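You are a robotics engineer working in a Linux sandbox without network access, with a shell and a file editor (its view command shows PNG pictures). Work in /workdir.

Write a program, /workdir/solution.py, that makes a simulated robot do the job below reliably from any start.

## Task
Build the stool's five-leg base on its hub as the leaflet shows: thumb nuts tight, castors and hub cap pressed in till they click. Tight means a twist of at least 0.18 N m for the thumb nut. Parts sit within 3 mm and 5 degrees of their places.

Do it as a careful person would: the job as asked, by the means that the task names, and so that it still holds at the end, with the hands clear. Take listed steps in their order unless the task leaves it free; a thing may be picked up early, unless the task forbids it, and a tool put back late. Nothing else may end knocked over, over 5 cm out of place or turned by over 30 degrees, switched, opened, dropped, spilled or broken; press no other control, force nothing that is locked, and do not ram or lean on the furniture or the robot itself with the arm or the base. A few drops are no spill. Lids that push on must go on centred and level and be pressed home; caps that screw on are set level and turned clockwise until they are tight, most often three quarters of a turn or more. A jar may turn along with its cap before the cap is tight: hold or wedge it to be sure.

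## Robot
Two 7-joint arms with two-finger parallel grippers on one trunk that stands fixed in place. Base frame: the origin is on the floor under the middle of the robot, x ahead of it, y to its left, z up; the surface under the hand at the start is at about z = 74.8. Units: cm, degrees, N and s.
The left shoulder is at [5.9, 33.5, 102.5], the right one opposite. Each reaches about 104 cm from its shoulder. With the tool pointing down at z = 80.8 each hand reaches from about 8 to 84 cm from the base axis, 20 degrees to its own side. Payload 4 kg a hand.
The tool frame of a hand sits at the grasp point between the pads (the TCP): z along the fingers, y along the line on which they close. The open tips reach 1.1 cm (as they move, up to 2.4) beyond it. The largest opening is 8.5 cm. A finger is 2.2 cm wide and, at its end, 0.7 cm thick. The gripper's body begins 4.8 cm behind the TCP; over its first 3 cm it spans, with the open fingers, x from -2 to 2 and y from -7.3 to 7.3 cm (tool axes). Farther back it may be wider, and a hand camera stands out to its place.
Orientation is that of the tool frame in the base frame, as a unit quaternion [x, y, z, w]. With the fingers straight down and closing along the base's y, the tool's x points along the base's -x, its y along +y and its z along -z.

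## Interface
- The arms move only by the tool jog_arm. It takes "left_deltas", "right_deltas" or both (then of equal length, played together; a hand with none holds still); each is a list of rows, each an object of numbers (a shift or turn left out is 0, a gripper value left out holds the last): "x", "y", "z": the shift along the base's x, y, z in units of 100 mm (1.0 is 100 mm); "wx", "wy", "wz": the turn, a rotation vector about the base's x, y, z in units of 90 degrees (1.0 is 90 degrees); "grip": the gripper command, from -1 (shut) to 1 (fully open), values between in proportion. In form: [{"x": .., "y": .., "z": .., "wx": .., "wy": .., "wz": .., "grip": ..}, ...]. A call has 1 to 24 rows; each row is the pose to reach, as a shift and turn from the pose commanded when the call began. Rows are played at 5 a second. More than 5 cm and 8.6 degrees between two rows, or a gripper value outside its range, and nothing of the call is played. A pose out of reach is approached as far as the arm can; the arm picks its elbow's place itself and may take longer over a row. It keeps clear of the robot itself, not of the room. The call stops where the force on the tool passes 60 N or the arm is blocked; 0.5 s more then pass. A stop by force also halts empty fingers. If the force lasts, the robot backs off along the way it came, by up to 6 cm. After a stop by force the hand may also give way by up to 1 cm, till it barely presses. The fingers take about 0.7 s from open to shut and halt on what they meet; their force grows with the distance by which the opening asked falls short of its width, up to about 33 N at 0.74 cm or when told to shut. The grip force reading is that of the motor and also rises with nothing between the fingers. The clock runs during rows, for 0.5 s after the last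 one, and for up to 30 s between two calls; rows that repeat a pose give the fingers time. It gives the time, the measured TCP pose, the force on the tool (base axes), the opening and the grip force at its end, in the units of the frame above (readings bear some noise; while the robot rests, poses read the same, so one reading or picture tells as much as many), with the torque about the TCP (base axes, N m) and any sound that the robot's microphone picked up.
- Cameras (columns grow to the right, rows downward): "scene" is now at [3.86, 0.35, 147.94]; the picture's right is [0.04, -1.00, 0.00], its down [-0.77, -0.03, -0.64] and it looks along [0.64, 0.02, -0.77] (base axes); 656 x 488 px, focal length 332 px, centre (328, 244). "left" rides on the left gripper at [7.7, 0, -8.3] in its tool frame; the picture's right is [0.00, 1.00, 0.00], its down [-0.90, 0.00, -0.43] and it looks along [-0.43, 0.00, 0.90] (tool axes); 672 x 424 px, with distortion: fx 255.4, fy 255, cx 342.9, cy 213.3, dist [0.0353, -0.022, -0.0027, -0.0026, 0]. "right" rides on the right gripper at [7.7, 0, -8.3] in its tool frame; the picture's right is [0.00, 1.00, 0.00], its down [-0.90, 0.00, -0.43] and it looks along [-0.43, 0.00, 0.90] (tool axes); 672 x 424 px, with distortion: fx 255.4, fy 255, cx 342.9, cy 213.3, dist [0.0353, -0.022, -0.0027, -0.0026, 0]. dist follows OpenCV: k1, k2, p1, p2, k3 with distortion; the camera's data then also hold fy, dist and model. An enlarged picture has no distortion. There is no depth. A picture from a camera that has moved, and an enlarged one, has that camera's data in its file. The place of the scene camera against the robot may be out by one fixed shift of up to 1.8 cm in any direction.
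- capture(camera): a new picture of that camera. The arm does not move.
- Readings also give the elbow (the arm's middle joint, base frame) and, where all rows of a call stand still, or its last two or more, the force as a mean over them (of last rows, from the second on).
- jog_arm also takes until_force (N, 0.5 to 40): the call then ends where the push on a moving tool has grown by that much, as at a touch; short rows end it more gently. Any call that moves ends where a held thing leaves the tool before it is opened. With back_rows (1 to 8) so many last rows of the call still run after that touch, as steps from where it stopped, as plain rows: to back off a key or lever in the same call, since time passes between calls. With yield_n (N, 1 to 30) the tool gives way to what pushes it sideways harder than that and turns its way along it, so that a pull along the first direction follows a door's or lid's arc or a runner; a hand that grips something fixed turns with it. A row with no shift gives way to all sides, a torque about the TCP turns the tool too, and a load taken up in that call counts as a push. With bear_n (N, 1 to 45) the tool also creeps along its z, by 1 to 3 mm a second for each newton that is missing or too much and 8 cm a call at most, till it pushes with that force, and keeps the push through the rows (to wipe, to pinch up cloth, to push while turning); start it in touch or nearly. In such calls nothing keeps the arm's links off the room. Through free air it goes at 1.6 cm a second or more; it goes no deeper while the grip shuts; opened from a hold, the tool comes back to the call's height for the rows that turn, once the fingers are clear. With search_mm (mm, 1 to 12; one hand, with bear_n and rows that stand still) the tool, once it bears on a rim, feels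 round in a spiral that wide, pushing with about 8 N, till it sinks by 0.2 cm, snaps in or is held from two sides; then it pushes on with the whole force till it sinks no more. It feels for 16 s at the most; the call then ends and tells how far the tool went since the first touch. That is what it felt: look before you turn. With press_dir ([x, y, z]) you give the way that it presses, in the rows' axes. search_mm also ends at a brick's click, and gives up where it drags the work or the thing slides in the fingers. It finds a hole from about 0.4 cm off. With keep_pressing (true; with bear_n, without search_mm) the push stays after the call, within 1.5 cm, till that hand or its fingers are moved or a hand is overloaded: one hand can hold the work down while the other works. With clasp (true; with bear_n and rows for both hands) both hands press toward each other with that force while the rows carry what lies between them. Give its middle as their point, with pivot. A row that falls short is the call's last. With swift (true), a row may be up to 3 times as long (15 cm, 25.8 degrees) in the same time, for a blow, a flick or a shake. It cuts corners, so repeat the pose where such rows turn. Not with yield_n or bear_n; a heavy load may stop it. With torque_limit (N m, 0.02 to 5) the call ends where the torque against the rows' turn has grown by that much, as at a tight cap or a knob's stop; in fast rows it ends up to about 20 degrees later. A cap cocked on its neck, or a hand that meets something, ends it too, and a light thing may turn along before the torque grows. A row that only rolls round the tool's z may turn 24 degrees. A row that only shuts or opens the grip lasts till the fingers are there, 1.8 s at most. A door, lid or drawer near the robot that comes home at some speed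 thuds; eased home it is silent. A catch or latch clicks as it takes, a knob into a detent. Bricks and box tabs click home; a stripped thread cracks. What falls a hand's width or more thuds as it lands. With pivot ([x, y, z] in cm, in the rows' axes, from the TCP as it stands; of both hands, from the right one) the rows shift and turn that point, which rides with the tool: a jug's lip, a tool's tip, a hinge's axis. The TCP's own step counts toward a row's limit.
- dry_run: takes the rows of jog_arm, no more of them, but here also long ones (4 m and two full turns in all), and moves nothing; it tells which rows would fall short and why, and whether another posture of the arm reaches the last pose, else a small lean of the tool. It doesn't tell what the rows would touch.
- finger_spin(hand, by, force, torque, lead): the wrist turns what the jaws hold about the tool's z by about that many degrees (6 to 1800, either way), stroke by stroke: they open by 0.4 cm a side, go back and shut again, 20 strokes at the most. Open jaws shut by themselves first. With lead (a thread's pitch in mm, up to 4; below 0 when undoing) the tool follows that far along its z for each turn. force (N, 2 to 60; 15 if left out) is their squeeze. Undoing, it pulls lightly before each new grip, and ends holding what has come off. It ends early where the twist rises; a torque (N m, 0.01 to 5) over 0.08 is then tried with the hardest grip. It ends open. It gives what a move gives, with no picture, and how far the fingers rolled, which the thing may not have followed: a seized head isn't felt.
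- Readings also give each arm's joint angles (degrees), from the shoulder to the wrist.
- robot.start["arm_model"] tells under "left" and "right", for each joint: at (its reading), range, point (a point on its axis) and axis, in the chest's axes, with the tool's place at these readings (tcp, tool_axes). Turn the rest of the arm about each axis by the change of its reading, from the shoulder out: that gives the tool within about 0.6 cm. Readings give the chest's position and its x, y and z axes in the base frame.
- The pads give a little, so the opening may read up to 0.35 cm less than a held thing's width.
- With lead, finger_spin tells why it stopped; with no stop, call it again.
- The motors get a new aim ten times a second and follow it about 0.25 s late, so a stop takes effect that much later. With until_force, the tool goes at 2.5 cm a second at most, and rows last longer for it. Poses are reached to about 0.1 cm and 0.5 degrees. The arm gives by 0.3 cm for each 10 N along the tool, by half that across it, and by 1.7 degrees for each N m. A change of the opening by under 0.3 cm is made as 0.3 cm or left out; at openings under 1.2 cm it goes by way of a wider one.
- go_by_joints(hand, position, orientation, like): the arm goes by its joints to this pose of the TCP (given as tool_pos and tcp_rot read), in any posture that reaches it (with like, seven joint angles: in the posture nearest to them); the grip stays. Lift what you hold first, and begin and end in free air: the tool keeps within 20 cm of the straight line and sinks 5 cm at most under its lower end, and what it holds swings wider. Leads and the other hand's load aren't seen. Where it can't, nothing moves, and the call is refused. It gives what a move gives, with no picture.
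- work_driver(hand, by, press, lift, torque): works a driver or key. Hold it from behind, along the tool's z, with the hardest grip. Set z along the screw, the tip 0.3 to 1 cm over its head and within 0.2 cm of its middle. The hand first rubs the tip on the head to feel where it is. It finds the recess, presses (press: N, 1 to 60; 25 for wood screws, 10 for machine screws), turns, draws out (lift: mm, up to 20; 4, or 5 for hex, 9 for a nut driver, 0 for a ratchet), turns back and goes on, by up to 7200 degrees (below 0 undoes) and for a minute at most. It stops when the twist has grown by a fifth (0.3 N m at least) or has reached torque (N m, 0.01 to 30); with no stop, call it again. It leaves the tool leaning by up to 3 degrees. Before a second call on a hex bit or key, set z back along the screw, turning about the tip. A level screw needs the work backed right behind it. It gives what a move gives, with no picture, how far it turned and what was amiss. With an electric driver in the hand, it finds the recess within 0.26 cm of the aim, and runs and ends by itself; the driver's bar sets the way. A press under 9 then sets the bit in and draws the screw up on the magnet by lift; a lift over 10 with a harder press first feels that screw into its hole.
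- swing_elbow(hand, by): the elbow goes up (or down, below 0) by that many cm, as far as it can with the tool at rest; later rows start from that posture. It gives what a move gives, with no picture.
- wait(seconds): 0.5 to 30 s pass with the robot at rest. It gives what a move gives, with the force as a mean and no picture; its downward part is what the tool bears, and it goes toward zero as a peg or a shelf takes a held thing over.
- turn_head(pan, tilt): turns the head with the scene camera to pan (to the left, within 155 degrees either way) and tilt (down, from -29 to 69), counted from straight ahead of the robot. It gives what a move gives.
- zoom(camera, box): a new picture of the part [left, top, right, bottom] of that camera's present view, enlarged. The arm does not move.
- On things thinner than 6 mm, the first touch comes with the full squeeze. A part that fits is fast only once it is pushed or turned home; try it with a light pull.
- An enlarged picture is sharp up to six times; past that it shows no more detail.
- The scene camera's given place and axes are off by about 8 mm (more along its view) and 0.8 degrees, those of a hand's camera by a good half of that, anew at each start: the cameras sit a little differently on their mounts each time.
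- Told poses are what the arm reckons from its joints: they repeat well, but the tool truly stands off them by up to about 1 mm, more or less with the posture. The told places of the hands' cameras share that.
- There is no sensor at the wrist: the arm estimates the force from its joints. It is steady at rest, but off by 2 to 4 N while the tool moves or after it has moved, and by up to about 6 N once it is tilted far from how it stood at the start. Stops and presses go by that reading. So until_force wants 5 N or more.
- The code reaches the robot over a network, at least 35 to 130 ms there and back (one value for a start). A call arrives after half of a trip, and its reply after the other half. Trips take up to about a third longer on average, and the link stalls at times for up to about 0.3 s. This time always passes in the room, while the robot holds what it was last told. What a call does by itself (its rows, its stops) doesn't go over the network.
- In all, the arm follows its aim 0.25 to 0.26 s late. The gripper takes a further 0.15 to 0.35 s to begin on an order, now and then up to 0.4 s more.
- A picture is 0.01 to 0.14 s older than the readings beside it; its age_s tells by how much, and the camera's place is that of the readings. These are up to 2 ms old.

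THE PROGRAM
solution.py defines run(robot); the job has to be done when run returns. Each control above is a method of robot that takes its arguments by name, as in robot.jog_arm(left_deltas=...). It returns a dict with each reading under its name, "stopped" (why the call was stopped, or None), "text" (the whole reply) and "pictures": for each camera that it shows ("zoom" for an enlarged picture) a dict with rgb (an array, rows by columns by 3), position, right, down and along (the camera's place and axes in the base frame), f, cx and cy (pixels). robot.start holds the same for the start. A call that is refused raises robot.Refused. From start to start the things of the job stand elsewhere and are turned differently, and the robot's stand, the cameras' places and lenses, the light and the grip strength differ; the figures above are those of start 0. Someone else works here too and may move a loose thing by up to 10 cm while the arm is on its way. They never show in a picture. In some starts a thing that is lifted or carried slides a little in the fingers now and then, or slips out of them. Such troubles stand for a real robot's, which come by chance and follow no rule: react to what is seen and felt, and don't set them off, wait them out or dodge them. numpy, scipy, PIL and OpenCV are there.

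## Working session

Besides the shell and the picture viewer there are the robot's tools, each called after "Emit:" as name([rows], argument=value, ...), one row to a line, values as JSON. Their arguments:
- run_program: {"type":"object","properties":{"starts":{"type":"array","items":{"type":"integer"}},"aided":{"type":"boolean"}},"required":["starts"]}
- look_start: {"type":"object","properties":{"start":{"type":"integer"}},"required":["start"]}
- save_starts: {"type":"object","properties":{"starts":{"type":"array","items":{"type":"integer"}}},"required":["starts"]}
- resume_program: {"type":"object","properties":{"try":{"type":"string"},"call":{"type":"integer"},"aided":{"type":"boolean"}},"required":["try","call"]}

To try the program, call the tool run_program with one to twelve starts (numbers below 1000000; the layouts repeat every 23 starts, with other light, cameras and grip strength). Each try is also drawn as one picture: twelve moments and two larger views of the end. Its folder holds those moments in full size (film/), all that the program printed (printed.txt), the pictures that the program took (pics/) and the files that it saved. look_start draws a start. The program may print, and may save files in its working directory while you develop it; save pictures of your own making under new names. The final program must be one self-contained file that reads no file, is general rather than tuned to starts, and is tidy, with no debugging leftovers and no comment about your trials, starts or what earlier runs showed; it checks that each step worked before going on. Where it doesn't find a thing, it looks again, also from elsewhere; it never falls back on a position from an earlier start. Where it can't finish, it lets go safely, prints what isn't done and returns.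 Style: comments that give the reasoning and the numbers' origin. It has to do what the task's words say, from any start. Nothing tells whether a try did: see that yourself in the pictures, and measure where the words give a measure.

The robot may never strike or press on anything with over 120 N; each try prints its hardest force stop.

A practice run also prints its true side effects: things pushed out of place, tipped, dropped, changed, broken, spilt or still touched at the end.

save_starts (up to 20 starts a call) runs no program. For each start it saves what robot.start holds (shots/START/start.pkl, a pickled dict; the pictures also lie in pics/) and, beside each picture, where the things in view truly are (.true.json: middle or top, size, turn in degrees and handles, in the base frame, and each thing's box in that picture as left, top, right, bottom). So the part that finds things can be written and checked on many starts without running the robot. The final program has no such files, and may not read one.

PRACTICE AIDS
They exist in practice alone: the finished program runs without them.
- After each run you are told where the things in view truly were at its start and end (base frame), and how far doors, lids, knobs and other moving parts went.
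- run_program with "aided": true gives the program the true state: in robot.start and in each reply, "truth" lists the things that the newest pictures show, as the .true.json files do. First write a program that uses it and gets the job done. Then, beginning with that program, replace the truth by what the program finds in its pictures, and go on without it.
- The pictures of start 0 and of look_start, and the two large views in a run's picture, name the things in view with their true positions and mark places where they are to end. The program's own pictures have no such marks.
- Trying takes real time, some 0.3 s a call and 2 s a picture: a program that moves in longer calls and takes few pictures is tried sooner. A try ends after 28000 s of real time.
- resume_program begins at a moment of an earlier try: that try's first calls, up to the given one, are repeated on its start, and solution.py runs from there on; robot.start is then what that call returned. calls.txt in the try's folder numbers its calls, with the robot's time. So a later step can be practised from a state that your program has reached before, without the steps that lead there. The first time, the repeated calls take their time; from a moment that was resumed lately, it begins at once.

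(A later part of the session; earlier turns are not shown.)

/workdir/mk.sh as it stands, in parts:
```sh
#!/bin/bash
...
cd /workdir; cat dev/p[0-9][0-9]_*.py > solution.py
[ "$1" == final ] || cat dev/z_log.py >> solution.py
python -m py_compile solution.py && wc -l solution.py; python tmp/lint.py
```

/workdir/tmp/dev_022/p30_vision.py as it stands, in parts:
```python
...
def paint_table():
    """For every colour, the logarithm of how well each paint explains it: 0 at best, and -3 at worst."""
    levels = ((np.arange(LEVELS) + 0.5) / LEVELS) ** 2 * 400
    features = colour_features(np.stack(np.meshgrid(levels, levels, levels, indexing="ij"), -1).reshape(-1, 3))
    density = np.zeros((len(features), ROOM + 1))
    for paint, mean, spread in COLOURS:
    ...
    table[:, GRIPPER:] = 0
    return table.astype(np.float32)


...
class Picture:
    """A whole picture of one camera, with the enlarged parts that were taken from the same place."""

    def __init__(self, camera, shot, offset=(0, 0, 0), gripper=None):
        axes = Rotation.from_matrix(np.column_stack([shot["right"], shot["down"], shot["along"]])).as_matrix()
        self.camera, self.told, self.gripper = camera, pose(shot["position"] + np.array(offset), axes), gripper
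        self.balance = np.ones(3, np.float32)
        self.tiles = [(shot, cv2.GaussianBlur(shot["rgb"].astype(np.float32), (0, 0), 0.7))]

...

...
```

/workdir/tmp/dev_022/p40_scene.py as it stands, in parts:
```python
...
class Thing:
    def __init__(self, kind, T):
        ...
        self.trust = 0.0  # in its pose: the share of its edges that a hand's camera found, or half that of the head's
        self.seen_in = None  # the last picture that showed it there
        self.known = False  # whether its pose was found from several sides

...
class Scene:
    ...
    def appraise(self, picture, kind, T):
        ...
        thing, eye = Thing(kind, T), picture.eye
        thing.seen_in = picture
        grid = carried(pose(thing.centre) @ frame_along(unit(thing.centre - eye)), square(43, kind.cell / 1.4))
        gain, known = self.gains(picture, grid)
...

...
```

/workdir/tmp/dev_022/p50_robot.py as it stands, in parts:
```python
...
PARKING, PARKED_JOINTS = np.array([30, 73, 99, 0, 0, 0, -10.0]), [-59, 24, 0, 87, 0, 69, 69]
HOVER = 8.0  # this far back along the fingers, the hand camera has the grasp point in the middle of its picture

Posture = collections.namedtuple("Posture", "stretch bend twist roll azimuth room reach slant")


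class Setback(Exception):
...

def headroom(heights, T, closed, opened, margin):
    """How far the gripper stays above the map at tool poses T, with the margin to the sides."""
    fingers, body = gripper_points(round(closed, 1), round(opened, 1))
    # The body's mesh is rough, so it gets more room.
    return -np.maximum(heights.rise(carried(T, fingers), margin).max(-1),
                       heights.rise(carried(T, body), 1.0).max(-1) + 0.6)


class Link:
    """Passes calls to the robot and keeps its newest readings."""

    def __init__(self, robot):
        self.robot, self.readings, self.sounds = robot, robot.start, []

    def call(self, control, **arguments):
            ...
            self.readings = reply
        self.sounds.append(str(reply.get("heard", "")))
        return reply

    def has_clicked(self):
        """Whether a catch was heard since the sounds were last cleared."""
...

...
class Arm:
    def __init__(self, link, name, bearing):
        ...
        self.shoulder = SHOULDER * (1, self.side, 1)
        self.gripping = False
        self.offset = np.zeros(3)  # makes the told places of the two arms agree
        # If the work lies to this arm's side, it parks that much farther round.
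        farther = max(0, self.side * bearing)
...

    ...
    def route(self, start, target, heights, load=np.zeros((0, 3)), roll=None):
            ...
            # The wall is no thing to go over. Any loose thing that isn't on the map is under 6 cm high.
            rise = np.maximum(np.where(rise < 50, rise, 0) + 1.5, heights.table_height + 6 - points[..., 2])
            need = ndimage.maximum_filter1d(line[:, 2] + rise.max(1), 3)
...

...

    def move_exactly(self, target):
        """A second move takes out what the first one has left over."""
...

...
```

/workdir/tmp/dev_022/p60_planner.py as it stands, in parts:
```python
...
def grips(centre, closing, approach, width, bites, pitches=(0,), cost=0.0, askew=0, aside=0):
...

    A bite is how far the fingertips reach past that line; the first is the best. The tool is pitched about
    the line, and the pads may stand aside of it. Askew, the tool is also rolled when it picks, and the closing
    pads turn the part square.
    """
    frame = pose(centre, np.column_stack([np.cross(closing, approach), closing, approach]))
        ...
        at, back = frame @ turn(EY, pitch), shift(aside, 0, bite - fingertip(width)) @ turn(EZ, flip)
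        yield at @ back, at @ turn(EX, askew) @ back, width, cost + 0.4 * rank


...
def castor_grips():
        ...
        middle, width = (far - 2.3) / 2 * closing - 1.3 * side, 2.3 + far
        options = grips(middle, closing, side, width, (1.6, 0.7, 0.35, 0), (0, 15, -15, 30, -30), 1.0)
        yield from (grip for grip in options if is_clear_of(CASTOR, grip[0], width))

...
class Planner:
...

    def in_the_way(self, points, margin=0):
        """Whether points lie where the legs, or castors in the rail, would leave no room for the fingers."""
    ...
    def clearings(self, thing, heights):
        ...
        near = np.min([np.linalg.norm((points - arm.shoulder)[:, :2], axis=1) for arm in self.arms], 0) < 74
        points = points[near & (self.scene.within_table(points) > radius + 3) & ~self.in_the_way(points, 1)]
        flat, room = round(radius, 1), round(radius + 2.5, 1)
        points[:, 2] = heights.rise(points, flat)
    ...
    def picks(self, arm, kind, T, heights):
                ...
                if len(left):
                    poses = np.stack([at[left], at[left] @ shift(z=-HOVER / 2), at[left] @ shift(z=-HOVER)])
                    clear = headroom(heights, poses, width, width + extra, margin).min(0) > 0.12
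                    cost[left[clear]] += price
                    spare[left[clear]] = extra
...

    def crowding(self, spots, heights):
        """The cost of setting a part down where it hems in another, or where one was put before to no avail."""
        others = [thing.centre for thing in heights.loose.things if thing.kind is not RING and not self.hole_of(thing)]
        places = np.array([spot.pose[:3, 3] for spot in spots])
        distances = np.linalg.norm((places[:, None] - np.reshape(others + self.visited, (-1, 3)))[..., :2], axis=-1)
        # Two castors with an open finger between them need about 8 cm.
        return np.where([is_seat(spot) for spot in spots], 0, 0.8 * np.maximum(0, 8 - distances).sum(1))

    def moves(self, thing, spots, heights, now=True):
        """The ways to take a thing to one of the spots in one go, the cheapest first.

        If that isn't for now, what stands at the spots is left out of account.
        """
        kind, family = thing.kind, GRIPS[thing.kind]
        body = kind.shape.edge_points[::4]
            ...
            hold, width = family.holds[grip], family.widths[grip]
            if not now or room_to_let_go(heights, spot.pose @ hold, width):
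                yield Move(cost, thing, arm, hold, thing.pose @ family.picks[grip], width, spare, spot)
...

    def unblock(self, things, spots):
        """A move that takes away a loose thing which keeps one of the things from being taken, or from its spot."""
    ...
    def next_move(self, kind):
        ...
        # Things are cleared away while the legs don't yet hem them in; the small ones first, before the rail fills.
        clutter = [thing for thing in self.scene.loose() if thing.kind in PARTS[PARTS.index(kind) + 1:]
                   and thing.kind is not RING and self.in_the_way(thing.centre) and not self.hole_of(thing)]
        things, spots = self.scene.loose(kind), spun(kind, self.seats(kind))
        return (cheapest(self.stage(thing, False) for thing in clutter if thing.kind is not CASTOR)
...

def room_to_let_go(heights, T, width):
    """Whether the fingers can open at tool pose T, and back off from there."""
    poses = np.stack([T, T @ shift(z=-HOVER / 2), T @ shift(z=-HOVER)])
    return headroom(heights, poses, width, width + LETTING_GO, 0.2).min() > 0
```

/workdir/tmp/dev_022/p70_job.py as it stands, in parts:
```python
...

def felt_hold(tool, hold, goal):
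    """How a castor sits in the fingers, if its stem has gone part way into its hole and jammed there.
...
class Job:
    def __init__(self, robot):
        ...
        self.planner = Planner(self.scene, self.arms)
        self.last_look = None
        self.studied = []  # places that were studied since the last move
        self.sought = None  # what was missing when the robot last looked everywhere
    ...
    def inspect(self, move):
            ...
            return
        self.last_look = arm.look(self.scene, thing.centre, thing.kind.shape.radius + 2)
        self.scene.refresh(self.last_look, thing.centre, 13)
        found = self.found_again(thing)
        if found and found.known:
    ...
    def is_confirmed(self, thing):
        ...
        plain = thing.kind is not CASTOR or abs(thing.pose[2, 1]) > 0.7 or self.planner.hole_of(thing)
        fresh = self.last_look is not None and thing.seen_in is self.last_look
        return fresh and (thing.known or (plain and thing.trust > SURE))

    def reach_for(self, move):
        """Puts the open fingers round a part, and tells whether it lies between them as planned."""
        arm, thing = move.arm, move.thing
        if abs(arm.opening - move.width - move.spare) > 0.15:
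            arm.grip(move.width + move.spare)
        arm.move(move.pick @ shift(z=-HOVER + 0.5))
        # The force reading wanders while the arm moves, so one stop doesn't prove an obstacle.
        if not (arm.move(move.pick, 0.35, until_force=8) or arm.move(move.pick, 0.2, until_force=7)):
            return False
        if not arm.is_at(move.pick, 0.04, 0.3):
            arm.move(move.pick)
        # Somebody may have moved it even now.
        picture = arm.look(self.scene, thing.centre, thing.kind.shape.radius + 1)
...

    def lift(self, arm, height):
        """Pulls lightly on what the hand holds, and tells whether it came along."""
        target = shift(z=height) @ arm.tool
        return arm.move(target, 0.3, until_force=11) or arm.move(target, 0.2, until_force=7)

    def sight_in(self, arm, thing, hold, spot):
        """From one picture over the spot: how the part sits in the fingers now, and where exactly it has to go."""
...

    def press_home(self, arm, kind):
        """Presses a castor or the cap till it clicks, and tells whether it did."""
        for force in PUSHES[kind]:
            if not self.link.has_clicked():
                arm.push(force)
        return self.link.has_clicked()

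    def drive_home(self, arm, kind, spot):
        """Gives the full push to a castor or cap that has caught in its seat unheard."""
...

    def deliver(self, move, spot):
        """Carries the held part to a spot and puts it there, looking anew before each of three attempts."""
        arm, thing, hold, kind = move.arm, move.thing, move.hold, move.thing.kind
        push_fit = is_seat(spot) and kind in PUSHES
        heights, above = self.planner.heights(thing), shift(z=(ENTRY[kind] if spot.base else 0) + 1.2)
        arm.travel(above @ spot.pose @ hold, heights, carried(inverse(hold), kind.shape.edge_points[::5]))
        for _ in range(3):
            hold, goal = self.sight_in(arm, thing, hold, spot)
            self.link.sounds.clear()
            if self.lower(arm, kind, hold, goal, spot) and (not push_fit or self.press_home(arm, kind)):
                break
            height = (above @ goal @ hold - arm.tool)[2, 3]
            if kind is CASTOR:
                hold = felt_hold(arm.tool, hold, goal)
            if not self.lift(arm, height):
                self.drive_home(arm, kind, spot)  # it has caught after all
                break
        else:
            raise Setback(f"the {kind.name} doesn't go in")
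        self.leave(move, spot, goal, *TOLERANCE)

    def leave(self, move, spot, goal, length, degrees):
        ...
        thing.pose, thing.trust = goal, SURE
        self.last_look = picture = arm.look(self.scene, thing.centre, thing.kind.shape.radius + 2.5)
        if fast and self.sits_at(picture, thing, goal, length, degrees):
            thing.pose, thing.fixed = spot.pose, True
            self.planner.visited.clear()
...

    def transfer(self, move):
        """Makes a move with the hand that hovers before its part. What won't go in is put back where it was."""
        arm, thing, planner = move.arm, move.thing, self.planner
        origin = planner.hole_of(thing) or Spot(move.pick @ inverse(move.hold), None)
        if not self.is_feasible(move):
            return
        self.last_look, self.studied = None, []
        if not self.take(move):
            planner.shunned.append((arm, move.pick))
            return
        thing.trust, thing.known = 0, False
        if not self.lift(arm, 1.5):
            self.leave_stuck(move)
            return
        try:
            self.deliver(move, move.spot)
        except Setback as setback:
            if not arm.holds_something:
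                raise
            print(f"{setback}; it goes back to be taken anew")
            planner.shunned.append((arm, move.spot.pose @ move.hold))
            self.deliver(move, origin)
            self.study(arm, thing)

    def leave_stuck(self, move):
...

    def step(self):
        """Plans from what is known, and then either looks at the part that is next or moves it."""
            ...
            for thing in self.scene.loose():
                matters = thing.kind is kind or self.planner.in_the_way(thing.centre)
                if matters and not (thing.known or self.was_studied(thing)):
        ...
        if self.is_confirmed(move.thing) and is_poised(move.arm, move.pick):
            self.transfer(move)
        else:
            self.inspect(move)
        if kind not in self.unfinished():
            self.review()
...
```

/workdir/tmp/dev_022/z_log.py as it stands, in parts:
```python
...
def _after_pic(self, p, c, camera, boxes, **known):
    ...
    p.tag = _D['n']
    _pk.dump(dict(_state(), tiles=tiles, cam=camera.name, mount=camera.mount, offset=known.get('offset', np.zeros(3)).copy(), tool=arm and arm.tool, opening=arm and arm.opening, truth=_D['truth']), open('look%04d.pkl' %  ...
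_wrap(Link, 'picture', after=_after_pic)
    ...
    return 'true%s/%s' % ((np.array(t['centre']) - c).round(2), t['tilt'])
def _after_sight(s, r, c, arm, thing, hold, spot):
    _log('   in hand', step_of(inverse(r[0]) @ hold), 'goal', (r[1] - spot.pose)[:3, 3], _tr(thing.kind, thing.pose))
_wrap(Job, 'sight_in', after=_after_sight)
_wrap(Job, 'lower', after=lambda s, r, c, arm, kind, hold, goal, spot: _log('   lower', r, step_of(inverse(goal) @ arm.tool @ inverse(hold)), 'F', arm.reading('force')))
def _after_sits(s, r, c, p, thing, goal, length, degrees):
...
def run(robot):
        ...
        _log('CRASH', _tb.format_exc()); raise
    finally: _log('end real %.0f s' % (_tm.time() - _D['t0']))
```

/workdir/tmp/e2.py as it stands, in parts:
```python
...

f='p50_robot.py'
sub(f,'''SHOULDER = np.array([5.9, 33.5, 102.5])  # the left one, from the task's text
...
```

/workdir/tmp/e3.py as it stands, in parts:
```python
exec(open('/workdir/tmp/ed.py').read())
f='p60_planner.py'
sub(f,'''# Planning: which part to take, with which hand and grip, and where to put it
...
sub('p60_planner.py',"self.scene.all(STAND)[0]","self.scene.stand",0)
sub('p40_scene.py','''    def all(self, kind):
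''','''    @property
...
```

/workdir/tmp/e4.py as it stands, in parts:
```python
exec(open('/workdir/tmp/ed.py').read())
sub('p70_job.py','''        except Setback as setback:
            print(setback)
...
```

```bash
cd /workdir; cat > tmp/e1.py <<'E'
exec(open('/workdir/tmp/ed.py').read())
# ---- memory
sub('p30_vision.py','''    levels = ((np.arange(LEVELS) + 0.5) / LEVELS) ** 2 * 400
''','''    levels = ((np.arange(LEVELS, dtype=np.float32) + 0.5) / LEVELS) ** 2 * 400
''')
sub('p30_vision.py','density = np.zeros((len(features), ROOM + 1))','density = np.zeros((len(features), ROOM + 1), np.float32)')
sub('p30_vision.py','    return table.astype(np.float32)\n','    return table\n')
sub('p30_vision.py','''taken from the same place."""

    def __init__(self, camera, shot, offset=(0, 0, 0), gripper=None):
''','''taken from the same place."""

    numbers = itertools.count(1)

    def __init__(self, camera, shot, offset=(0, 0, 0), gripper=None):
        self.number = next(self.numbers)
''')
sub('p40_scene.py','self.seen_in = None  # the last picture that showed it there','self.seen_in = 0  # the number of the last picture that showed it there')
sub('p40_scene.py','thing.seen_in = picture\n','thing.seen_in = picture.number\n',2)
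sub('p70_job.py','        self.last_look = None\n','        self.last_look = None  # the number of the hand\'s newest picture, if nothing has been moved since\n')
sub('p70_job.py','''        self.last_look = arm.look(self.scene, thing.centre, thing.kind.shape.radius + 2)
        self.scene.refresh(self.last_look, thing.centre, 13)
''','''        picture = arm.look(self.scene, thing.centre, thing.kind.shape.radius + 2)
        self.last_look = picture.number
        self.scene.refresh(picture, thing.centre, 13)
''')
sub('p70_job.py','''        fresh = self.last_look is not None and thing.seen_in is self.last_look
        return fresh and (thing.known''','''        return thing.seen_in == self.last_look and (thing.known''')
sub('p70_job.py','''        self.last_look = picture = arm.look(self.scene, thing.centre, thing.kind.shape.radius + 2.5)
''','''        picture = arm.look(self.scene, thing.centre, thing.kind.shape.radius + 2.5)
        self.last_look = picture.number
''')
fn('p50_robot.py','headroom','''def headroom(heights, T, closed, opened, margin):
    """How far the gripper stays above the map at tool poses T, with the margin to the sides."""
    fingers, body = gripper_points(round(closed, 1), round(opened, 1))
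    # The body's mesh is rough, so it gets more room.
    return -np.maximum(heights.rise(carried(T, fingers), margin).max(-1),
                       heights.rise(carried(T, body), 1.0).max(-1) + 0.6)


def headroom_from_hover(heights, T, closed, opened, margin):
    """The same for the whole way between hovering and T."""
    return np.min([headroom(heights, T @ shift(z=-back), closed, opened, margin) for back in (0, HOVER / 2, HOVER)], 0)
''')
sub('p60_planner.py','''                    poses = np.stack([at[left], at[left] @ shift(z=-HOVER / 2), at[left] @ shift(z=-HOVER)])
                    clear = headroom(heights, poses, width, width + extra, margin).min(0) > 0.12
''','''                    clear = headroom_from_hover(heights, at[left], width, width + extra, margin) > 0.12
''')
fn('p60_planner.py','room_to_let_go','''def room_to_let_go(heights, T, width):
    """Whether the fingers can open at tool pose T, and back off from there."""
    return headroom_from_hover(heights, T, width, width + LETTING_GO, 0.2) > 0
''')
# ---- sounds
sub('p50_robot.py','''        self.robot, self.readings, self.sounds = robot, robot.start, []
''','''        self.robot, self.readings = robot, robot.start
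        self.sounds = set()  # those that were heard and haven't been asked about yet
''')
sub('p50_robot.py','''        self.sounds.append(str(reply.get("heard", "")))
''','''        self.sounds.update(sound for sound in CATCHING + UNCATCHING if sound in str(reply.get("heard", "")))
''')
fn('p50_robot.py','has_clicked','''    def has_heard(self, sounds):
        """Whether one of these sounds was heard since the last time that they were asked about."""
        heard = self.sounds.intersection(sounds)
        self.sounds -= heard
        return bool(heard)
''')
sub('p50_robot.py','''middle of its picture

''','''middle of its picture
CLEARANCE = 2.0  # a part is carried so far over everything, since it may slide down in the fingers by 1.5 cm
CATCHING, UNCATCHING = ("snap", "click"), ("pop",)  # the sounds of a push fit

''')
sub('p50_robot.py','np.where(rise < 50, rise, 0) + 1.5,','np.where(rise < 50, rise, 0) + CLEARANCE,')
fn('p50_robot.py','move_exactly','''    def feel_to(self, target, force=8):
        """The same, but gently, stopping at anything that is in the way."""
        # The force reading wanders while the arm moves, so one stop doesn't prove an obstacle.
        return self.move(target, 0.35, until_force=force) or self.move(target, 0.2, until_force=7)

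    def feel_exactly_to(self, target):
        """A second move takes out what the first one has left over."""
        return self.feel_to(target) and (self.is_at(target, 0.025, 0.2) or self.move(target))
''')
sub('p50_robot.py','''        self.gripping = False
        self.offset''','''        self.gripping = False
        self.hold = np.eye(4)  # the tool's pose in the frame of the part that it holds
        self.offset''')
# ---- job
fn('p70_job.py','reach_for','''    def reach_for(self, move):
        """Puts the open fingers round a part, and tells whether it lies between them as planned."""
        arm, thing = move.arm, move.thing
        if abs(arm.opening - move.width - move.spare) > 0.15:
            arm.grip(move.width + move.spare)
        arm.move(move.pick @ shift(z=-HOVER + 0.5))
        if not arm.feel_exactly_to(move.pick):
            return False
        # Somebody may have moved it even now.
        picture = arm.look(self.scene, thing.centre, thing.kind.shape.radius + 1)
        return self.scene.in_view(picture, thing) < 0.3 or self.sits_at(picture, thing, thing.pose, 0.6, 12)
''')
fn('p70_job.py','lift','''    def lift(self, arm, height):
        """Pulls lightly on what the hand holds, and tells whether it came along."""
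        return arm.feel_to(shift(z=height) @ arm.tool, 11)
''')
fn('p70_job.py','sight_in','''    def find_in_hand(self, arm, thing, picture):
        """Where the picture shows the held part."""
        scene, kind, tool, believed = self.scene, thing.kind, arm.tool, thing.pose
        # The pads fix the part along their line. It can slide between them, most easily downward, and turn
        # about that line; but a castor's turn can't be told from the wheels' side, where its stem is hidden.
        # A leg that was picked askew may have been turned square.
        told = not (kind is CASTOR and arm.hold[0, 0] > 0.7)
        little = leeway((0.08, 0.04, 0.15), (0.7, 1.5 * told, 2), tool, tool)
        much = leeway((0.4, 0.05, 0.7), (10 if kind is LEG else 3, 10 * told, 5), tool, tool)
        down = tool[:3, 1] * tool[2, 1] - EZ
        poses = [fit(scene, [picture], thing, believed, little, (0.3, 0.2, 0.12, 0.08))]
        poses += [fit(scene, [picture], thing, pose(slide * down) @ believed, much, (1, 1, 0.7, 0.4, 0.2, 0.12, 0.08))
                  for slide in (0, 1.2)]
        shares = np.array([edge_share(scene, picture, thing, T) for T in poses])
        if shares.max() < 0.3:
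            raise Setback(f"the {kind.name} doesn't sit in the fingers as it should")
        # A freer fit always finds a few more edges, so it has to be clearly better.
        return poses[np.argmax(shares - (0, 0.08, 0.1))]

    def sight_in(self, arm, thing, spot):
        """From one picture over the spot, finds how the part sits in the fingers, and gives where it has to go."""
        scene, kind = self.scene, thing.kind
        thing.pose = arm.tool @ inverse(arm.hold)
        picture = arm.look(scene, (thing.centre + spot.pose[:3, 3]) / 2, kind.shape.radius + 3)
        thing.pose = self.find_in_hand(arm, thing, picture)
        arm.hold = inverse(thing.pose) @ arm.tool
        goal = spot.pose
        if spot.base:
            # The arm's own reckoning is up to a millimetre out, and differently so in each posture.
            base, spread = spot.base, leeway((0.12, 0.12, 0.03), (0, 0, 0.15))
            seen = fit(scene, [picture.cropped()], base, base.pose, spread, (0.3, 0.2, 0.12, 0.08), count=1200)
            goal = seen @ inverse(base.pose) @ goal
        if kind in (NUT, CAP):
            goal = goal @ turn(EZ, step_of(inverse(goal) @ thing.pose)[5])
        return goal
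''')
fn('p70_job.py','lower','''    def lower(self, arm, kind, goal, spot):
        """Sets a part down lightly, and tells whether it has gone as deep as it should."""
        def gap():
            return (arm.tool - home)[2, 3]

        home = goal @ arm.hold
        # A part that has turned in the fingers may need a pose that the hand can't take.
        if lean_of(home) > STEEPEST + 5 or not arm.feel_exactly_to(shift(z=entry(kind, spot) + 0.5) @ home):
            raise Setback(f"the {kind.name} can't be brought over its place")
        # A stop needs 5 N or more to be told from the reading's error; short rows keep the touch gentle.
        arm.move(shift(z=-0.3) @ home, 0.17, until_force=6)
        if spot.base and gap() > SHORT_OF_HOME[kind]:
            arm.push(8, search_mm=3)
            return -0.4 < gap() < SHORT_OF_HOME[kind]
        # A castor that meets nothing on its way down has gone by the side of its hole.
        return not (spot.base and kind is CASTOR and gap() < -0.18)
''')
fn('p70_job.py','press_home','''    def press_home(self, arm, kind):
        """Presses a castor or the cap till it clicks, and tells whether it did."""
        for force in PUSHES[kind]:
            if self.link.has_heard(CATCHING):
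                return True
            arm.push(force)
        return self.link.has_heard(CATCHING)
''')
fn('p70_job.py','deliver','''    def deliver(self, move, spot):
        """Carries the held part to a spot and puts it there, looking anew before each of three attempts."""
        arm, thing, kind = move.arm, move.thing, move.thing.kind
        push_fit, above = is_seat(spot) and kind in PUSHES, shift(z=entry(kind, spot) + CLEARANCE)
        load = carried(inverse(arm.hold), kind.shape.edge_points[::5])
        arm.travel(above @ spot.pose @ arm.hold, self.planner.heights(thing), load)
        for _ in range(3):
            goal = self.sight_in(arm, thing, spot)
            self.link.sounds.difference_update(CATCHING)
            if self.lower(arm, kind, goal, spot) and (not push_fit or self.press_home(arm, kind)):
                break
            height = (above @ goal @ arm.hold - arm.tool)[2, 3]
            if kind is CASTOR:
                arm.hold = felt_hold(arm.tool, arm.hold, goal)
            if not self.lift(arm, height):
                self.drive_home(arm, kind, spot)  # it has caught after all
                break
        else:
            raise Setback(f"the {kind.name} doesn't go in")
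        self.leave(move, spot, goal, *TOLERANCE)
''')
fn('p70_job.py','transfer','''    def transfer(self, move):
        """Makes a move with the hand that hovers before its part. What won't go in is set down in the open."""
        arm, thing, planner = move.arm, move.thing, self.planner
        origin = planner.hole_of(thing) or Spot(thing.pose, None)
        if not self.is_feasible(move):
            return
        self.last_look, self.studied = None, []
        if not self.take(move):
            planner.shunned.append((arm, move.pick))
            return
        arm.hold, thing.trust, thing.known = move.hold, 0, False
        if not self.lift(arm, 1.5):
            self.leave_stuck(move)
            return
        try:
            self.deliver(move, move.spot)
        except Setback as setback:
            if not arm.holds_something:
                raise
            print(f"{setback}; it is set down to be taken anew")
            planner.shunned += [(arm, move.pick), (arm, move.spot.pose @ move.hold)]
            self.deliver(move, planner.refuge(move) or origin)
            self.study(arm, thing)
''')
sub('p70_job.py','''def felt_hold(tool, hold, goal):''','''def entry(kind, spot):
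    """How far above a spot a part first meets something."""
    return ENTRY[kind] if spot.base else 0


def felt_hold(tool, hold, goal):''')
sub('p70_job.py','''            self.transfer(move)
        else:
''','''            self.transfer(move)
            self.mind_catches(move)
        else:
''')
sub('p70_job.py','''    def step(self):''','''    def mind_catches(self, move):
        """If a push fit was heard to come apart during a move, those near its ends have to be pressed in again."""
        if self.link.has_heard(UNCATCHING):
            ends = np.array([move.pick[:3, 3], move.spot.pose[:3, 3]])
            for thing in self.scene.things:
                near = np.linalg.norm(ends - thing.centre, axis=1).min() < 12  # the hand's half span, and a castor
                if near and thing.fixed and thing.kind in PUSHES and thing is not move.thing:
                    thing.fixed, thing.trust = False, 0

    def step(self):''')
# ---- planner
sub('p60_planner.py','''the pads may stand aside of it. Askew, the tool is also rolled when it picks, and the closing
    pads turn the part square.
''','''the pads may stand aside of it. Askew, the tool is also rolled when it picks; the closing
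    pads then turn the part toward square, till friction holds it at about 12 degrees.
''')
sub('p60_planner.py','''        yield at @ back, at @ turn(EX, askew) @ back, width, cost + 0.4 * rank
''','''        hold, pick = at @ turn(EX, [np.clip(askew, -12, 12), askew]) @ back
        yield hold, pick, width, cost + 0.4 * rank
''')
sub('p60_planner.py','''        options = grips(middle, closing, side, width, (1.6, 0.7, 0.35, 0), (0, 15, -15, 30, -30), 1.0)
''','''        # With a pad on an end of the hood, the stem has a long lever to turn the castor in the fingers.
        cost = 1.0 if far == 2.0 else 2.0
        options = grips(middle, closing, side, width, (1.6, 0.7, 0.35, 0), (0, 15, -15, 30, -30), cost)
''')
fn('p60_planner.py','in_the_way','''    def in_the_way(self, kind, points, margin=0):
        """Whether a part at these points would be hemmed in by the finished base, or by castors in the rail."""
        stand = self.scene.stand.pose
        tips = carried(stand @ FIFTHS, (STUD_CIRCLE + LEG_LENGTH + STEM_OFFSET, 0, 0))
        # Half a leg or the rail, half a castor, and an open finger come to about 6 cm.
        # A castor can be gripped only from a few sides, so it needs room for the gripper's body as well.
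        room = (10 if kind is CASTOR else 6.5) + margin
        near = distance_to_segments(points, np.tile(stand[:3, 3], (5, 1)), tips) < room
        for kit in self.scene.all(KIT):
            holes = (kit.pose @ RAIL_HOLES)[:, :3, 3]
            near = near | (distance_to_segments(points, holes[:1], holes[-1:]) < 5.5 + margin)
        return near

    def is_clutter(self, thing):
        """Whether a loose part should be cleared away before more is built. The ring is taken from above."""
        stowed = self.hole_of(thing) or self.seat_of(thing)
        return thing.kind is not RING and self.in_the_way(thing.kind, thing.centre) and not stowed
''')
sub('p60_planner.py','''        points = points[near & (self.scene.within_table(points) > radius + 3) & ~self.in_the_way(points, 1)]
''','''        free = (self.scene.within_table(points) > radius + 3) & ~self.in_the_way(thing.kind, points, 1)
        points = points[near & free]
''')
sub('p70_job.py','self.planner.in_the_way(thing.centre)','self.planner.is_clutter(thing)')
sub('p60_planner.py','''        clutter = [thing for thing in self.scene.loose() if thing.kind in PARTS[PARTS.index(kind) + 1:]
                   and thing.kind is not RING and self.in_the_way(thing.centre) and not self.hole_of(thing)]
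''','''        later = PARTS[PARTS.index(kind) + 1:] + (CASTOR,)  # a seated castor would hem in a loose one too
        clutter = [thing for thing in self.scene.loose() if thing.kind in later and self.is_clutter(thing)]
''')
fn('p60_planner.py','crowding','''    def crowding(self, spots, heights):
        """The cost of putting a part where it hems in another or will be hemmed in, or where one was put in vain."""
        def nearness(centres):
            distances = np.linalg.norm((places[:, None] - np.reshape(centres, (-1, 3)))[..., :2], axis=-1)
            return np.maximum(0, 8 - distances).sum(1)  # two castors with an open finger between them need 8 cm

        places = np.array([spot.pose[:3, 3] for spot in spots])
        others = [thing for thing in heights.loose.things if thing.kind is not RING]
        lying = [thing.centre for thing in others if not self.hole_of(thing)]
        to_come = [seat.pose[:3, 3] for seat in self.seats(CASTOR)]
        # What is seated stays for good, so that weighs more.
        return np.where([is_seat(spot) for spot in spots], 3 * nearness([thing.centre for thing in others]),
                        0.8 * nearness(lying + self.visited + to_come))
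''')
sub('p60_planner.py','''    def unblock(self, things, spots):''','''    def refuge(self, move):
        """The best free spot for the part of a move that has failed, held as it is now, or None."""
        arm, thing, heights = move.arm, move.thing, self.heights(move.thing)
        ups = [up for stage in STAGES[thing.kind] for up in stage]
        spots = self.lying(thing.kind, ups, self.clearings(thing, heights)[:14])
        if not spots:
            return None
        poses = np.array([spot.pose for spot in spots]) @ arm.hold
        cost = self.effort(arm, poses) + self.crowding(spots, heights)
        return next((spots[k] for k in np.argsort(cost)
                     if np.isfinite(cost[k]) and room_to_let_go(heights, poses[k], move.width)), None)

    def unblock(self, things, spots):''')
# logging
sub('z_log.py','''def _after_sight(s, r, c, arm, thing, hold, spot):
    _log('   in hand', step_of(inverse(r[0]) @ hold), 'goal', (r[1] - spot.pose)[:3, 3], _tr(thing.kind, thing.pose))
_wrap(Job, 'sight_in', after=_after_sight)
_wrap(Job, 'lower', after=lambda s, r, c, arm, kind, hold, goal, spot: _log('   lower', r, step_of(inverse(goal) @ arm.tool @ inverse(hold)), 'F', arm.reading('force')))''',
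'''def _after_sight(s, r, hold, arm, thing, spot):
    _log('   in hand', step_of(inverse(arm.hold) @ hold), 'goal', (r - spot.pose)[:3, 3], _tr(thing.kind, thing.pose))
_wrap(Job, 'sight_in', before=lambda s, arm, thing, spot: arm.hold, after=_after_sight)
_wrap(Job, 'lower', after=lambda s, r, c, arm, kind, goal, spot: _log('   lower', r, step_of(inverse(goal) @ arm.tool @ inverse(arm.hold)), 'F', arm.reading('force')))
_wrap(Planner, 'refuge', after=lambda s, r, c, m: _log('   refuge', r and r.pose[:3, 3], r and r.pose[2, :3], r and lean_of(r.pose @ m.arm.hold)))''')
sub('z_log.py',"opening=arm and arm.opening,","opening=arm and arm.opening, hold=arm and arm.hold,")
sub('z_log.py',"_log('end real %.0f s' % (_tm.time() - _D['t0']))","_log('end real %.0f s, %d MB' % (_tm.time() - _D['t0'], __import__('resource').getrusage(0).ru_maxrss / 1024))")
E
python tmp/e1.py && ./mk.sh && grep -n "move_exactly\|has_clicked\|in_the_way" dev/p*.py
```

```text
2444 solution.py
unused local self lying
unused local self lift
unused local self lower
unused local self drive_home
unused local self let_go
unused local self attempt
dev/p60_planner.py:193:    def in_the_way(self, kind, points, margin=0):
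dev/p60_planner.py:209:        return thing.kind is not RING and self.in_the_way(thing.kind, thing.centre) and not stowed
dev/p60_planner.py:217:        free = (self.scene.within_table(points) > radius + 3) & ~self.in_the_way(thing.kind, points, 1)
```

```bash
cd /workdir; python - <<'E'
exec(open('/workdir/tmp/ed.py').read())
sub('p70_job.py','''            self.transfer(move)
            self.mind_catches(move)
''','''            try:
                self.transfer(move)
            finally:
                self.mind_catches(move)
''')
E
cat > tmp/t13.py <<'E'
# in-hand fits on recorded looks
import os; os.environ['OPENBLAS_NUM_THREADS']='1'
exec(open('/workdir/dev/lab.py').read()); import re,types
cv2.setNumThreads(1)
def events(runs):
    for f in sorted(sum((glob.glob(f'/workdir/runs/{int(r):03d}_start*/log.txt') for r in runs),[])):
        r,s=map(int,re.search(r'(\d+)_start(\d+)',f).groups())
        for l in open(f):
            m=re.search(r'TRANSFER (\w+) ([a-z ]+)\[.*-> (\w+)\[.* w([\d.]+)\+.* lean (\d+)/(\d+)',l)
            if m: cur=m
            m=re.search(r'#(\d+) .*in hand \[(.*?)\]',l)
            if m: yield r,s,int(m[1]),cur[2],np.array(m[2].split(),float),l.split('true')[-1].strip() if 'true' in l else ''
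def one(e):
    r,s,n,name,old,tr=e
    sc,pic,d=look(r,s,n); T=d['tool']; t=min([t for t in sc.all(KINDS[name])],key=lambda t:np.linalg.norm(t.centre-T[:3,3]))
    hold=inverse(t.pose)@T; arm=types.SimpleNamespace(tool=T,hold=hold); job=types.SimpleNamespace(scene=sc)
    try: P=Job.find_in_hand(job,arm,t,pic)
    except Setback: return e,None
    return e,step_of(inverse(inverse(P)@T)@hold)
if __name__=='__main__':
    from multiprocessing import Pool
    E=list(events(sys.argv[1:])); print(len(E))
    for e,new in Pool(2).imap(one,E):
        if new is None or np.linalg.norm((new-e[4])[:3])>.06 or np.linalg.norm((new-e[4])[3:])>1.2: print(e[:4],'old',e[4],'new',new,e[5],flush=True)
E
time python tmp/t13.py 21 22
```

```text
584
(21, 22, 354, 'leg') old [ 0.08 -0.28  0.11 -5.76 -0.29  0.16] new [  0.09  -0.4    0.08 -11.65   0.25   0.21] [-0.09 -0.2   0.06]/12
(21, 35, 429, 'leg') old [-0.07 -0.07  0.39  2.35 -0.25  5.39] new [-0.03 -0.09  0.28  0.18  0.4   2.94] [0.42 0.05 0.11]/12
(21, 35, 447, 'leg') old [-0.51  0.01  0.46 -0.71  8.04 -1.18] new [-0.52 -0.04  0.4  -2.05  9.67 -2.02] [0.   0.04 1.08]/17
(21, 41, 373, 'leg') old [-0.08  0.07 -0.02  0.39 -0.05 -0.03] new [-0.09  0.25 -0.02  8.    0.1  -0.18] [ 0.25  0.   -0.08]/12
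(22, 47, 372, 'leg') old [-0.03  0.03  0.11  0.26 -0.11 -0.42] new [-0.06  0.2   0.12  7.36  0.06 -0.57] [-0.13 -0.    0.06]/12
(22, 47, 380, 'leg') old [-0.35 -0.04 -0.07  0.21 11.88 -1.34] new [-0.45 -0.07  0.09  0.14 14.88 -0.85] [-0.01 -0.   -0.27]/14
(22, 50, 261, 'leg') old [-0.23  0.05  0.13  1.9  -0.29 -0.31] new [-0.2   0.16  0.07  6.21  0.13 -0.34] [0.09 0.09 0.02]/12
(22, 50, 606, 'castor') old [-0.12 -0.03  0.81 -0.61  2.54  0.91] new [-0.13  0.01  0.78 -0.49  5.17  0.1 ] [ 0.14 -0.22  0.04]/0
(22, 53, 301, 'leg') old [-0.1  -0.1   0.13 -4.28  0.19  1.06] new [-0.1  -0.15  0.12 -6.57  0.29  1.06] [ 0.03 -0.11 -0.08]/9
(22, 61, 652, 'castor') old [ 0.35 -0.01 -0.11  0.16 -6.96  0.12] new [  0.53  -0.06  -0.12  -1.47 -13.9    7.1 ] [ 0.06 -0.24 -0.26]/76
(22, 61, 710, 'castor') old [-0.39  0.07  0.78  1.18  2.85  0.3 ] new [-0.29  0.04  0.83  0.12 -2.42 -0.88] [-0.33 -1.49  0.29]/52
real	0m33.169s
user	1m1.374s
sys	0m1.047s
```

```bash
cd /workdir; sed -i 's/CASTOR:\[EY,-EY,(-0.735,0,0.678)\]/CASTOR:[EY,-EY,(-0.735,0,0.678),(-0.735,0,0.678),EX,(0.79,0,-0.613),(-0.83,0,-0.558)]/' tmp/t10.py; python tmp/t12.py 22,56,320; time python tmp/t10.py 12 0 24
```

```text
22,56,320 24 moves
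    castor    r [ 67. -21.]/97->[ 52. -25.] kit c12.3 sp0.6 w4.4 lean 37/61 t0.9
    castor    r [ 73. -14.]/128->[ 74. -50.] - c12.2 sp1.3 w4.4 lean 38/0 t0.6
    thumb nut r [ 81. -22.]/0->[ 60. -32.] - c1.0 sp2.0 w2.6 lean 15/15 t6.8
    thumb nut r [ 86. -36.]/0->[ 60. -32.] - c2.2 sp2.0 w2.6 lean 30/30 t6.0
    thumb nut l [57. 43.]/88->[50. 18.] - c6.0 sp2.0 w2.6 lean 44/45 t2.5
    castor    r [ 75. -49.]/90->[ 45. -24.] kit c5.1 sp2.0 w4.4 lean 45/45 t1.6
    castor    r [ 67. -37.]/90->[ 53. -24.] kit c10.4 sp2.0 w4.3 lean 30/64 t0.8
0 27 moves 20s
1 25 moves 17s
2 25 moves 19s
3 24 moves 14s
    castor    l [39.  5.]/90->[ 53. -27.] kit c12.8 sp0.8 w4.4 lean 30/61 t0.2
4 27 moves 23s
5 28 moves 27s
6 25 moves 19s
7 25 moves 16s
8 26 moves 31s
9 26 moves 20s
10 26 moves 24s
    castor    l [72. -4.]/90->[ 76. -28.] kit c12.5 sp0.6 w4.3 lean 30/64 t0.3
11 23 moves 18s
    castor    r [38. 10.]/90->[ 54. -22.] kit c15.1 sp0.8 w4.3 lean 30/64 t0.6
12 24 moves 27s
13 27 moves 23s
14 24 moves 19s
15 26 moves 16s
    castor    l [42. -5.]/90->[ 49. -13.] kit c12.5 sp0.6 w4.3 lean 30/64 t0.3
16 24 moves 14s
17 27 moves 23s
18 27 moves 25s
19 25 moves 19s
20 23 moves 14s
21 24 moves 17s
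22 25 moves 20s
23 24 moves 15s
real	4m3.802s
user	7m10.456s
sys	0m16.755s
```

```bash
cd /workdir; time DROP=0.15 python tmp/t10.py 99 0 40 | awk '/STUCK/{print p, $0; s++} /moves/{p=$0; n++; m+=$2} END{print n, "layouts", s+0, "stuck", m/n, "moves"}'
```

```text
Still running in the background as job /tmp/bash_jobs.1000/1c30d8ae6f60 (pid 10421).
```

```bash
cat /tmp/bash_jobs.1000/1c30d8ae6f60/std*
```

```text
real	11m9.789s
user	21m6.836s
sys	0m16.514s
4 29 moves 48s     STUCK castor hub [63.  4. 78.]
9 19 moves 22s     STUCK thumb nut hub [62. -1. 78.]
22 23 moves 19s     STUCK thumb nut hub [53. -3. 78.]
38 27 moves 29s     STUCK castor hub [55. -2. 78.]
40 layouts 4 stuck 32 moves
```

```bash
cd /workdir; cat > tmp/q3.py <<'E'
exec(open('/workdir/tmp/t10.py').read().split("if __name__")[0])
ims=[]
for s in map(int,sys.argv[1:]):
    sc,P=stuck(s); im=np.ascontiguousarray(hmap(sc)); kind=next(k for k in PARTS if P.seats(k)); c0=sc.stand.centre
    for t in sc.loose(kind):
        H=P.heights(t); print(s,desc(t),t.pose[2,:3].round(2),[len(P.picks(a,kind,t.pose,H)[0]) for a in P.arms],len(P.clearings(t,H)),'hub',c0.round())
    ims.append(im)
show(ims,2,width=700)
E
python tmp/q3.py 4 9 22 38
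```

```text
4 castor[58.7 -6.3 78. ]/128 s0.0 c0.00 e0.00 [ 0.79  0.   -0.61] [0, 0] 24 hub [63.  4. 78.]
9 thumb nut[50.6  1.9 76.4]/62 s0.0 c0.00 e0.00 [0.88 0.   0.47] [0, 0] 36 hub [62. -1. 78.]
22 thumb nut[ 58.4 -10.6  76.4]/62 s0.0 c0.00 e0.00 [0.88 0.   0.47] [0, 0] 46 hub [53. -3. 78.]
38 castor[73.5  2.1 76.8]/128 s0.0 c0.00 e0.00 [ 0.79  0.   -0.61] [0, 0] 35 hub [55. -2. 78.]
```

View /workdir/tmp/a.png

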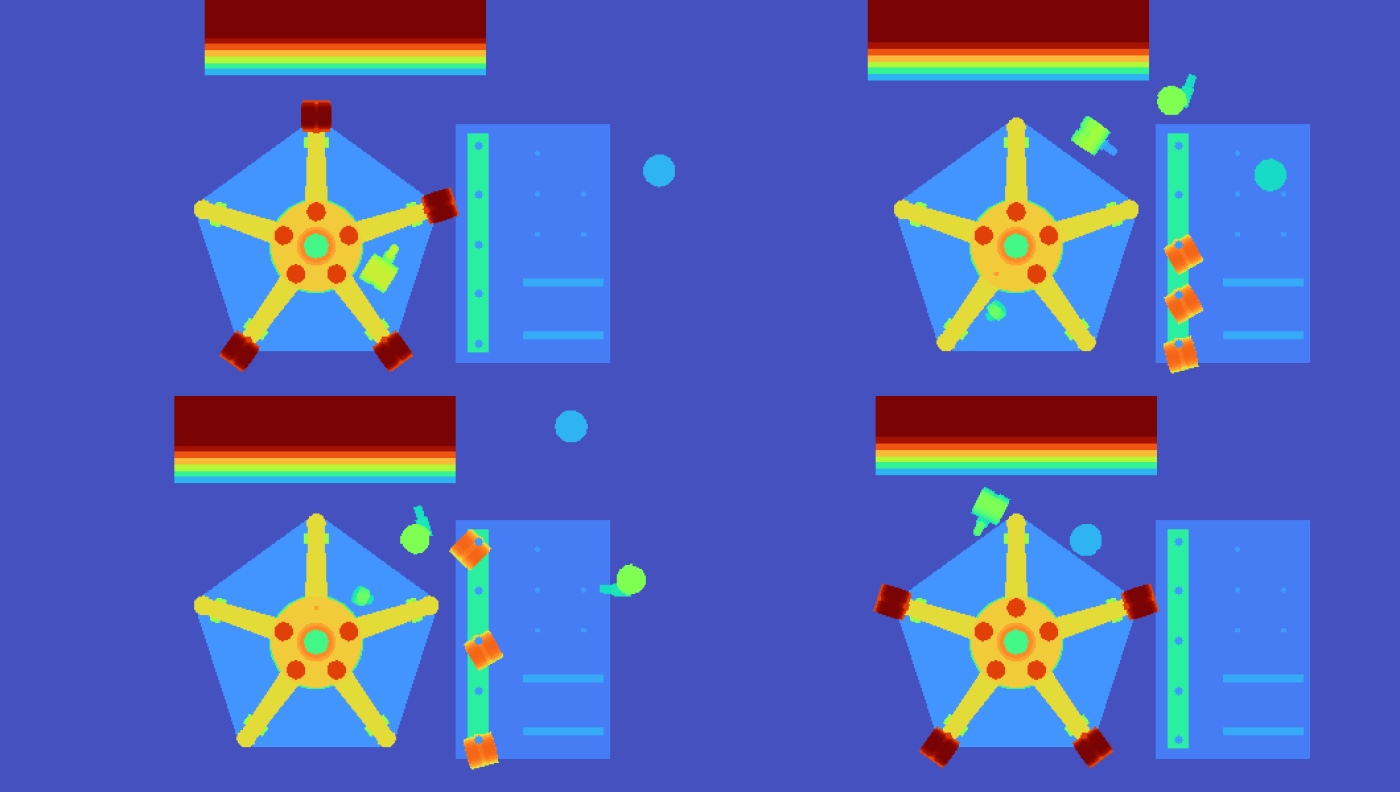

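```bash
cd /workdir; ./mk.sh | head -1; awk 'length>120{print FILENAME": "FNR}' dev/p*.py; timeout 500 python tmp/t6.py 2>&1 | tail -15
```

```text
2446 solution.py
     clamp ring@[44.9, -43.4, 76.2] d[-0.6  0.7  0.9] tilt 7/7 dy 0 c2.6 e0.60
2 t11 n17 kit [ 48. -26.] -0 c2.4 e0.56 hub [46. -1.] 0 c2.7 e0.43 leaflet [72. -5.] -1 c0.9 e0.51
3 t11 n17 kit [ 53. -20.] -1 c2.5 e0.57 hub [52.  5.] -2 c2.6 e0.35 leaflet [80.  4.] -1 c0.8 e0.59
     thumb nut@[69.2, -30.2, 76.0] d[ 0.8 -0.3 -0.8] tilt 0/0 dy 0 c3.0 e0.89
     thumb nut@[68.4, -39.5, 76.0] d[ 0.7 -0.5 -0.8] tilt 0/0 dy 0 c2.9 e0.91
4 t11 n17 hub [56. 10.] -1 c2.8 e0.47 kit [ 57. -14.] -1 c2.3 e0.72 leaflet [82. 13.] -1 c0.9 e0.62
5 t11 n17 kit [ 64. -27.] -0 c2.3 e0.55 hub [62. -2.] 0 c2.7 e0.57 leaflet [89. -5.] 2 c0.7 e0.85
6 t10 n17 kit [ 47. -25.] 0 c2.4 e0.68 hub [46. -1.] -0 c2.8 e0.60 leaflet [73.  1.] 2 c0.9 e0.93
7 t10 n17 kit [62. -9.] -0 c2.3 e0.71 hub [61. 15.] 0 c2.7 e0.49 leaflet [84. 25.] -5 c0.9 e0.72
8 t10 n17 kit [ 52. -25.] 1 c2.3 e0.54 hub [50.  1.] 3 c2.7 e0.37 leaflet [78.  2.] 2 c0.8 e0.55
9 t12 n17 kit [ 55. -25.] 1 c2.2 e0.41 hub [54. -1.] -1 c2.6 e0.34 leaflet [80. -2.] 0 c0.8 e0.50
     leg@[74.4, 29.2, 75.2] d[-0.7 -0.5  0.6] tilt 7/0 dy -3 c2.1 e0.67
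     castor@[44.4, -23.7, 78.1] d[-0.8  0.5  0.5] tilt 47/5 dy 0 c2.0 e0.50
10 t11 n17 kit [ 62. -26.] -1 c2.2 e0.59 hub [61. -1.] -1 c2.6 e0.30 leaflet [81.  9.] 0 c1.1 e0.49
11 t11 n17 kit [ 64. -27.] -0 c2.3 e0.64 hub [62. -2.] -0 c2.6 e0.56 leaflet [89. -7.] -3 c0.8 e0.72
Exception ignored on flushing sys.stdout:
BrokenPipeError: [Errno 32] Broken pipe
```

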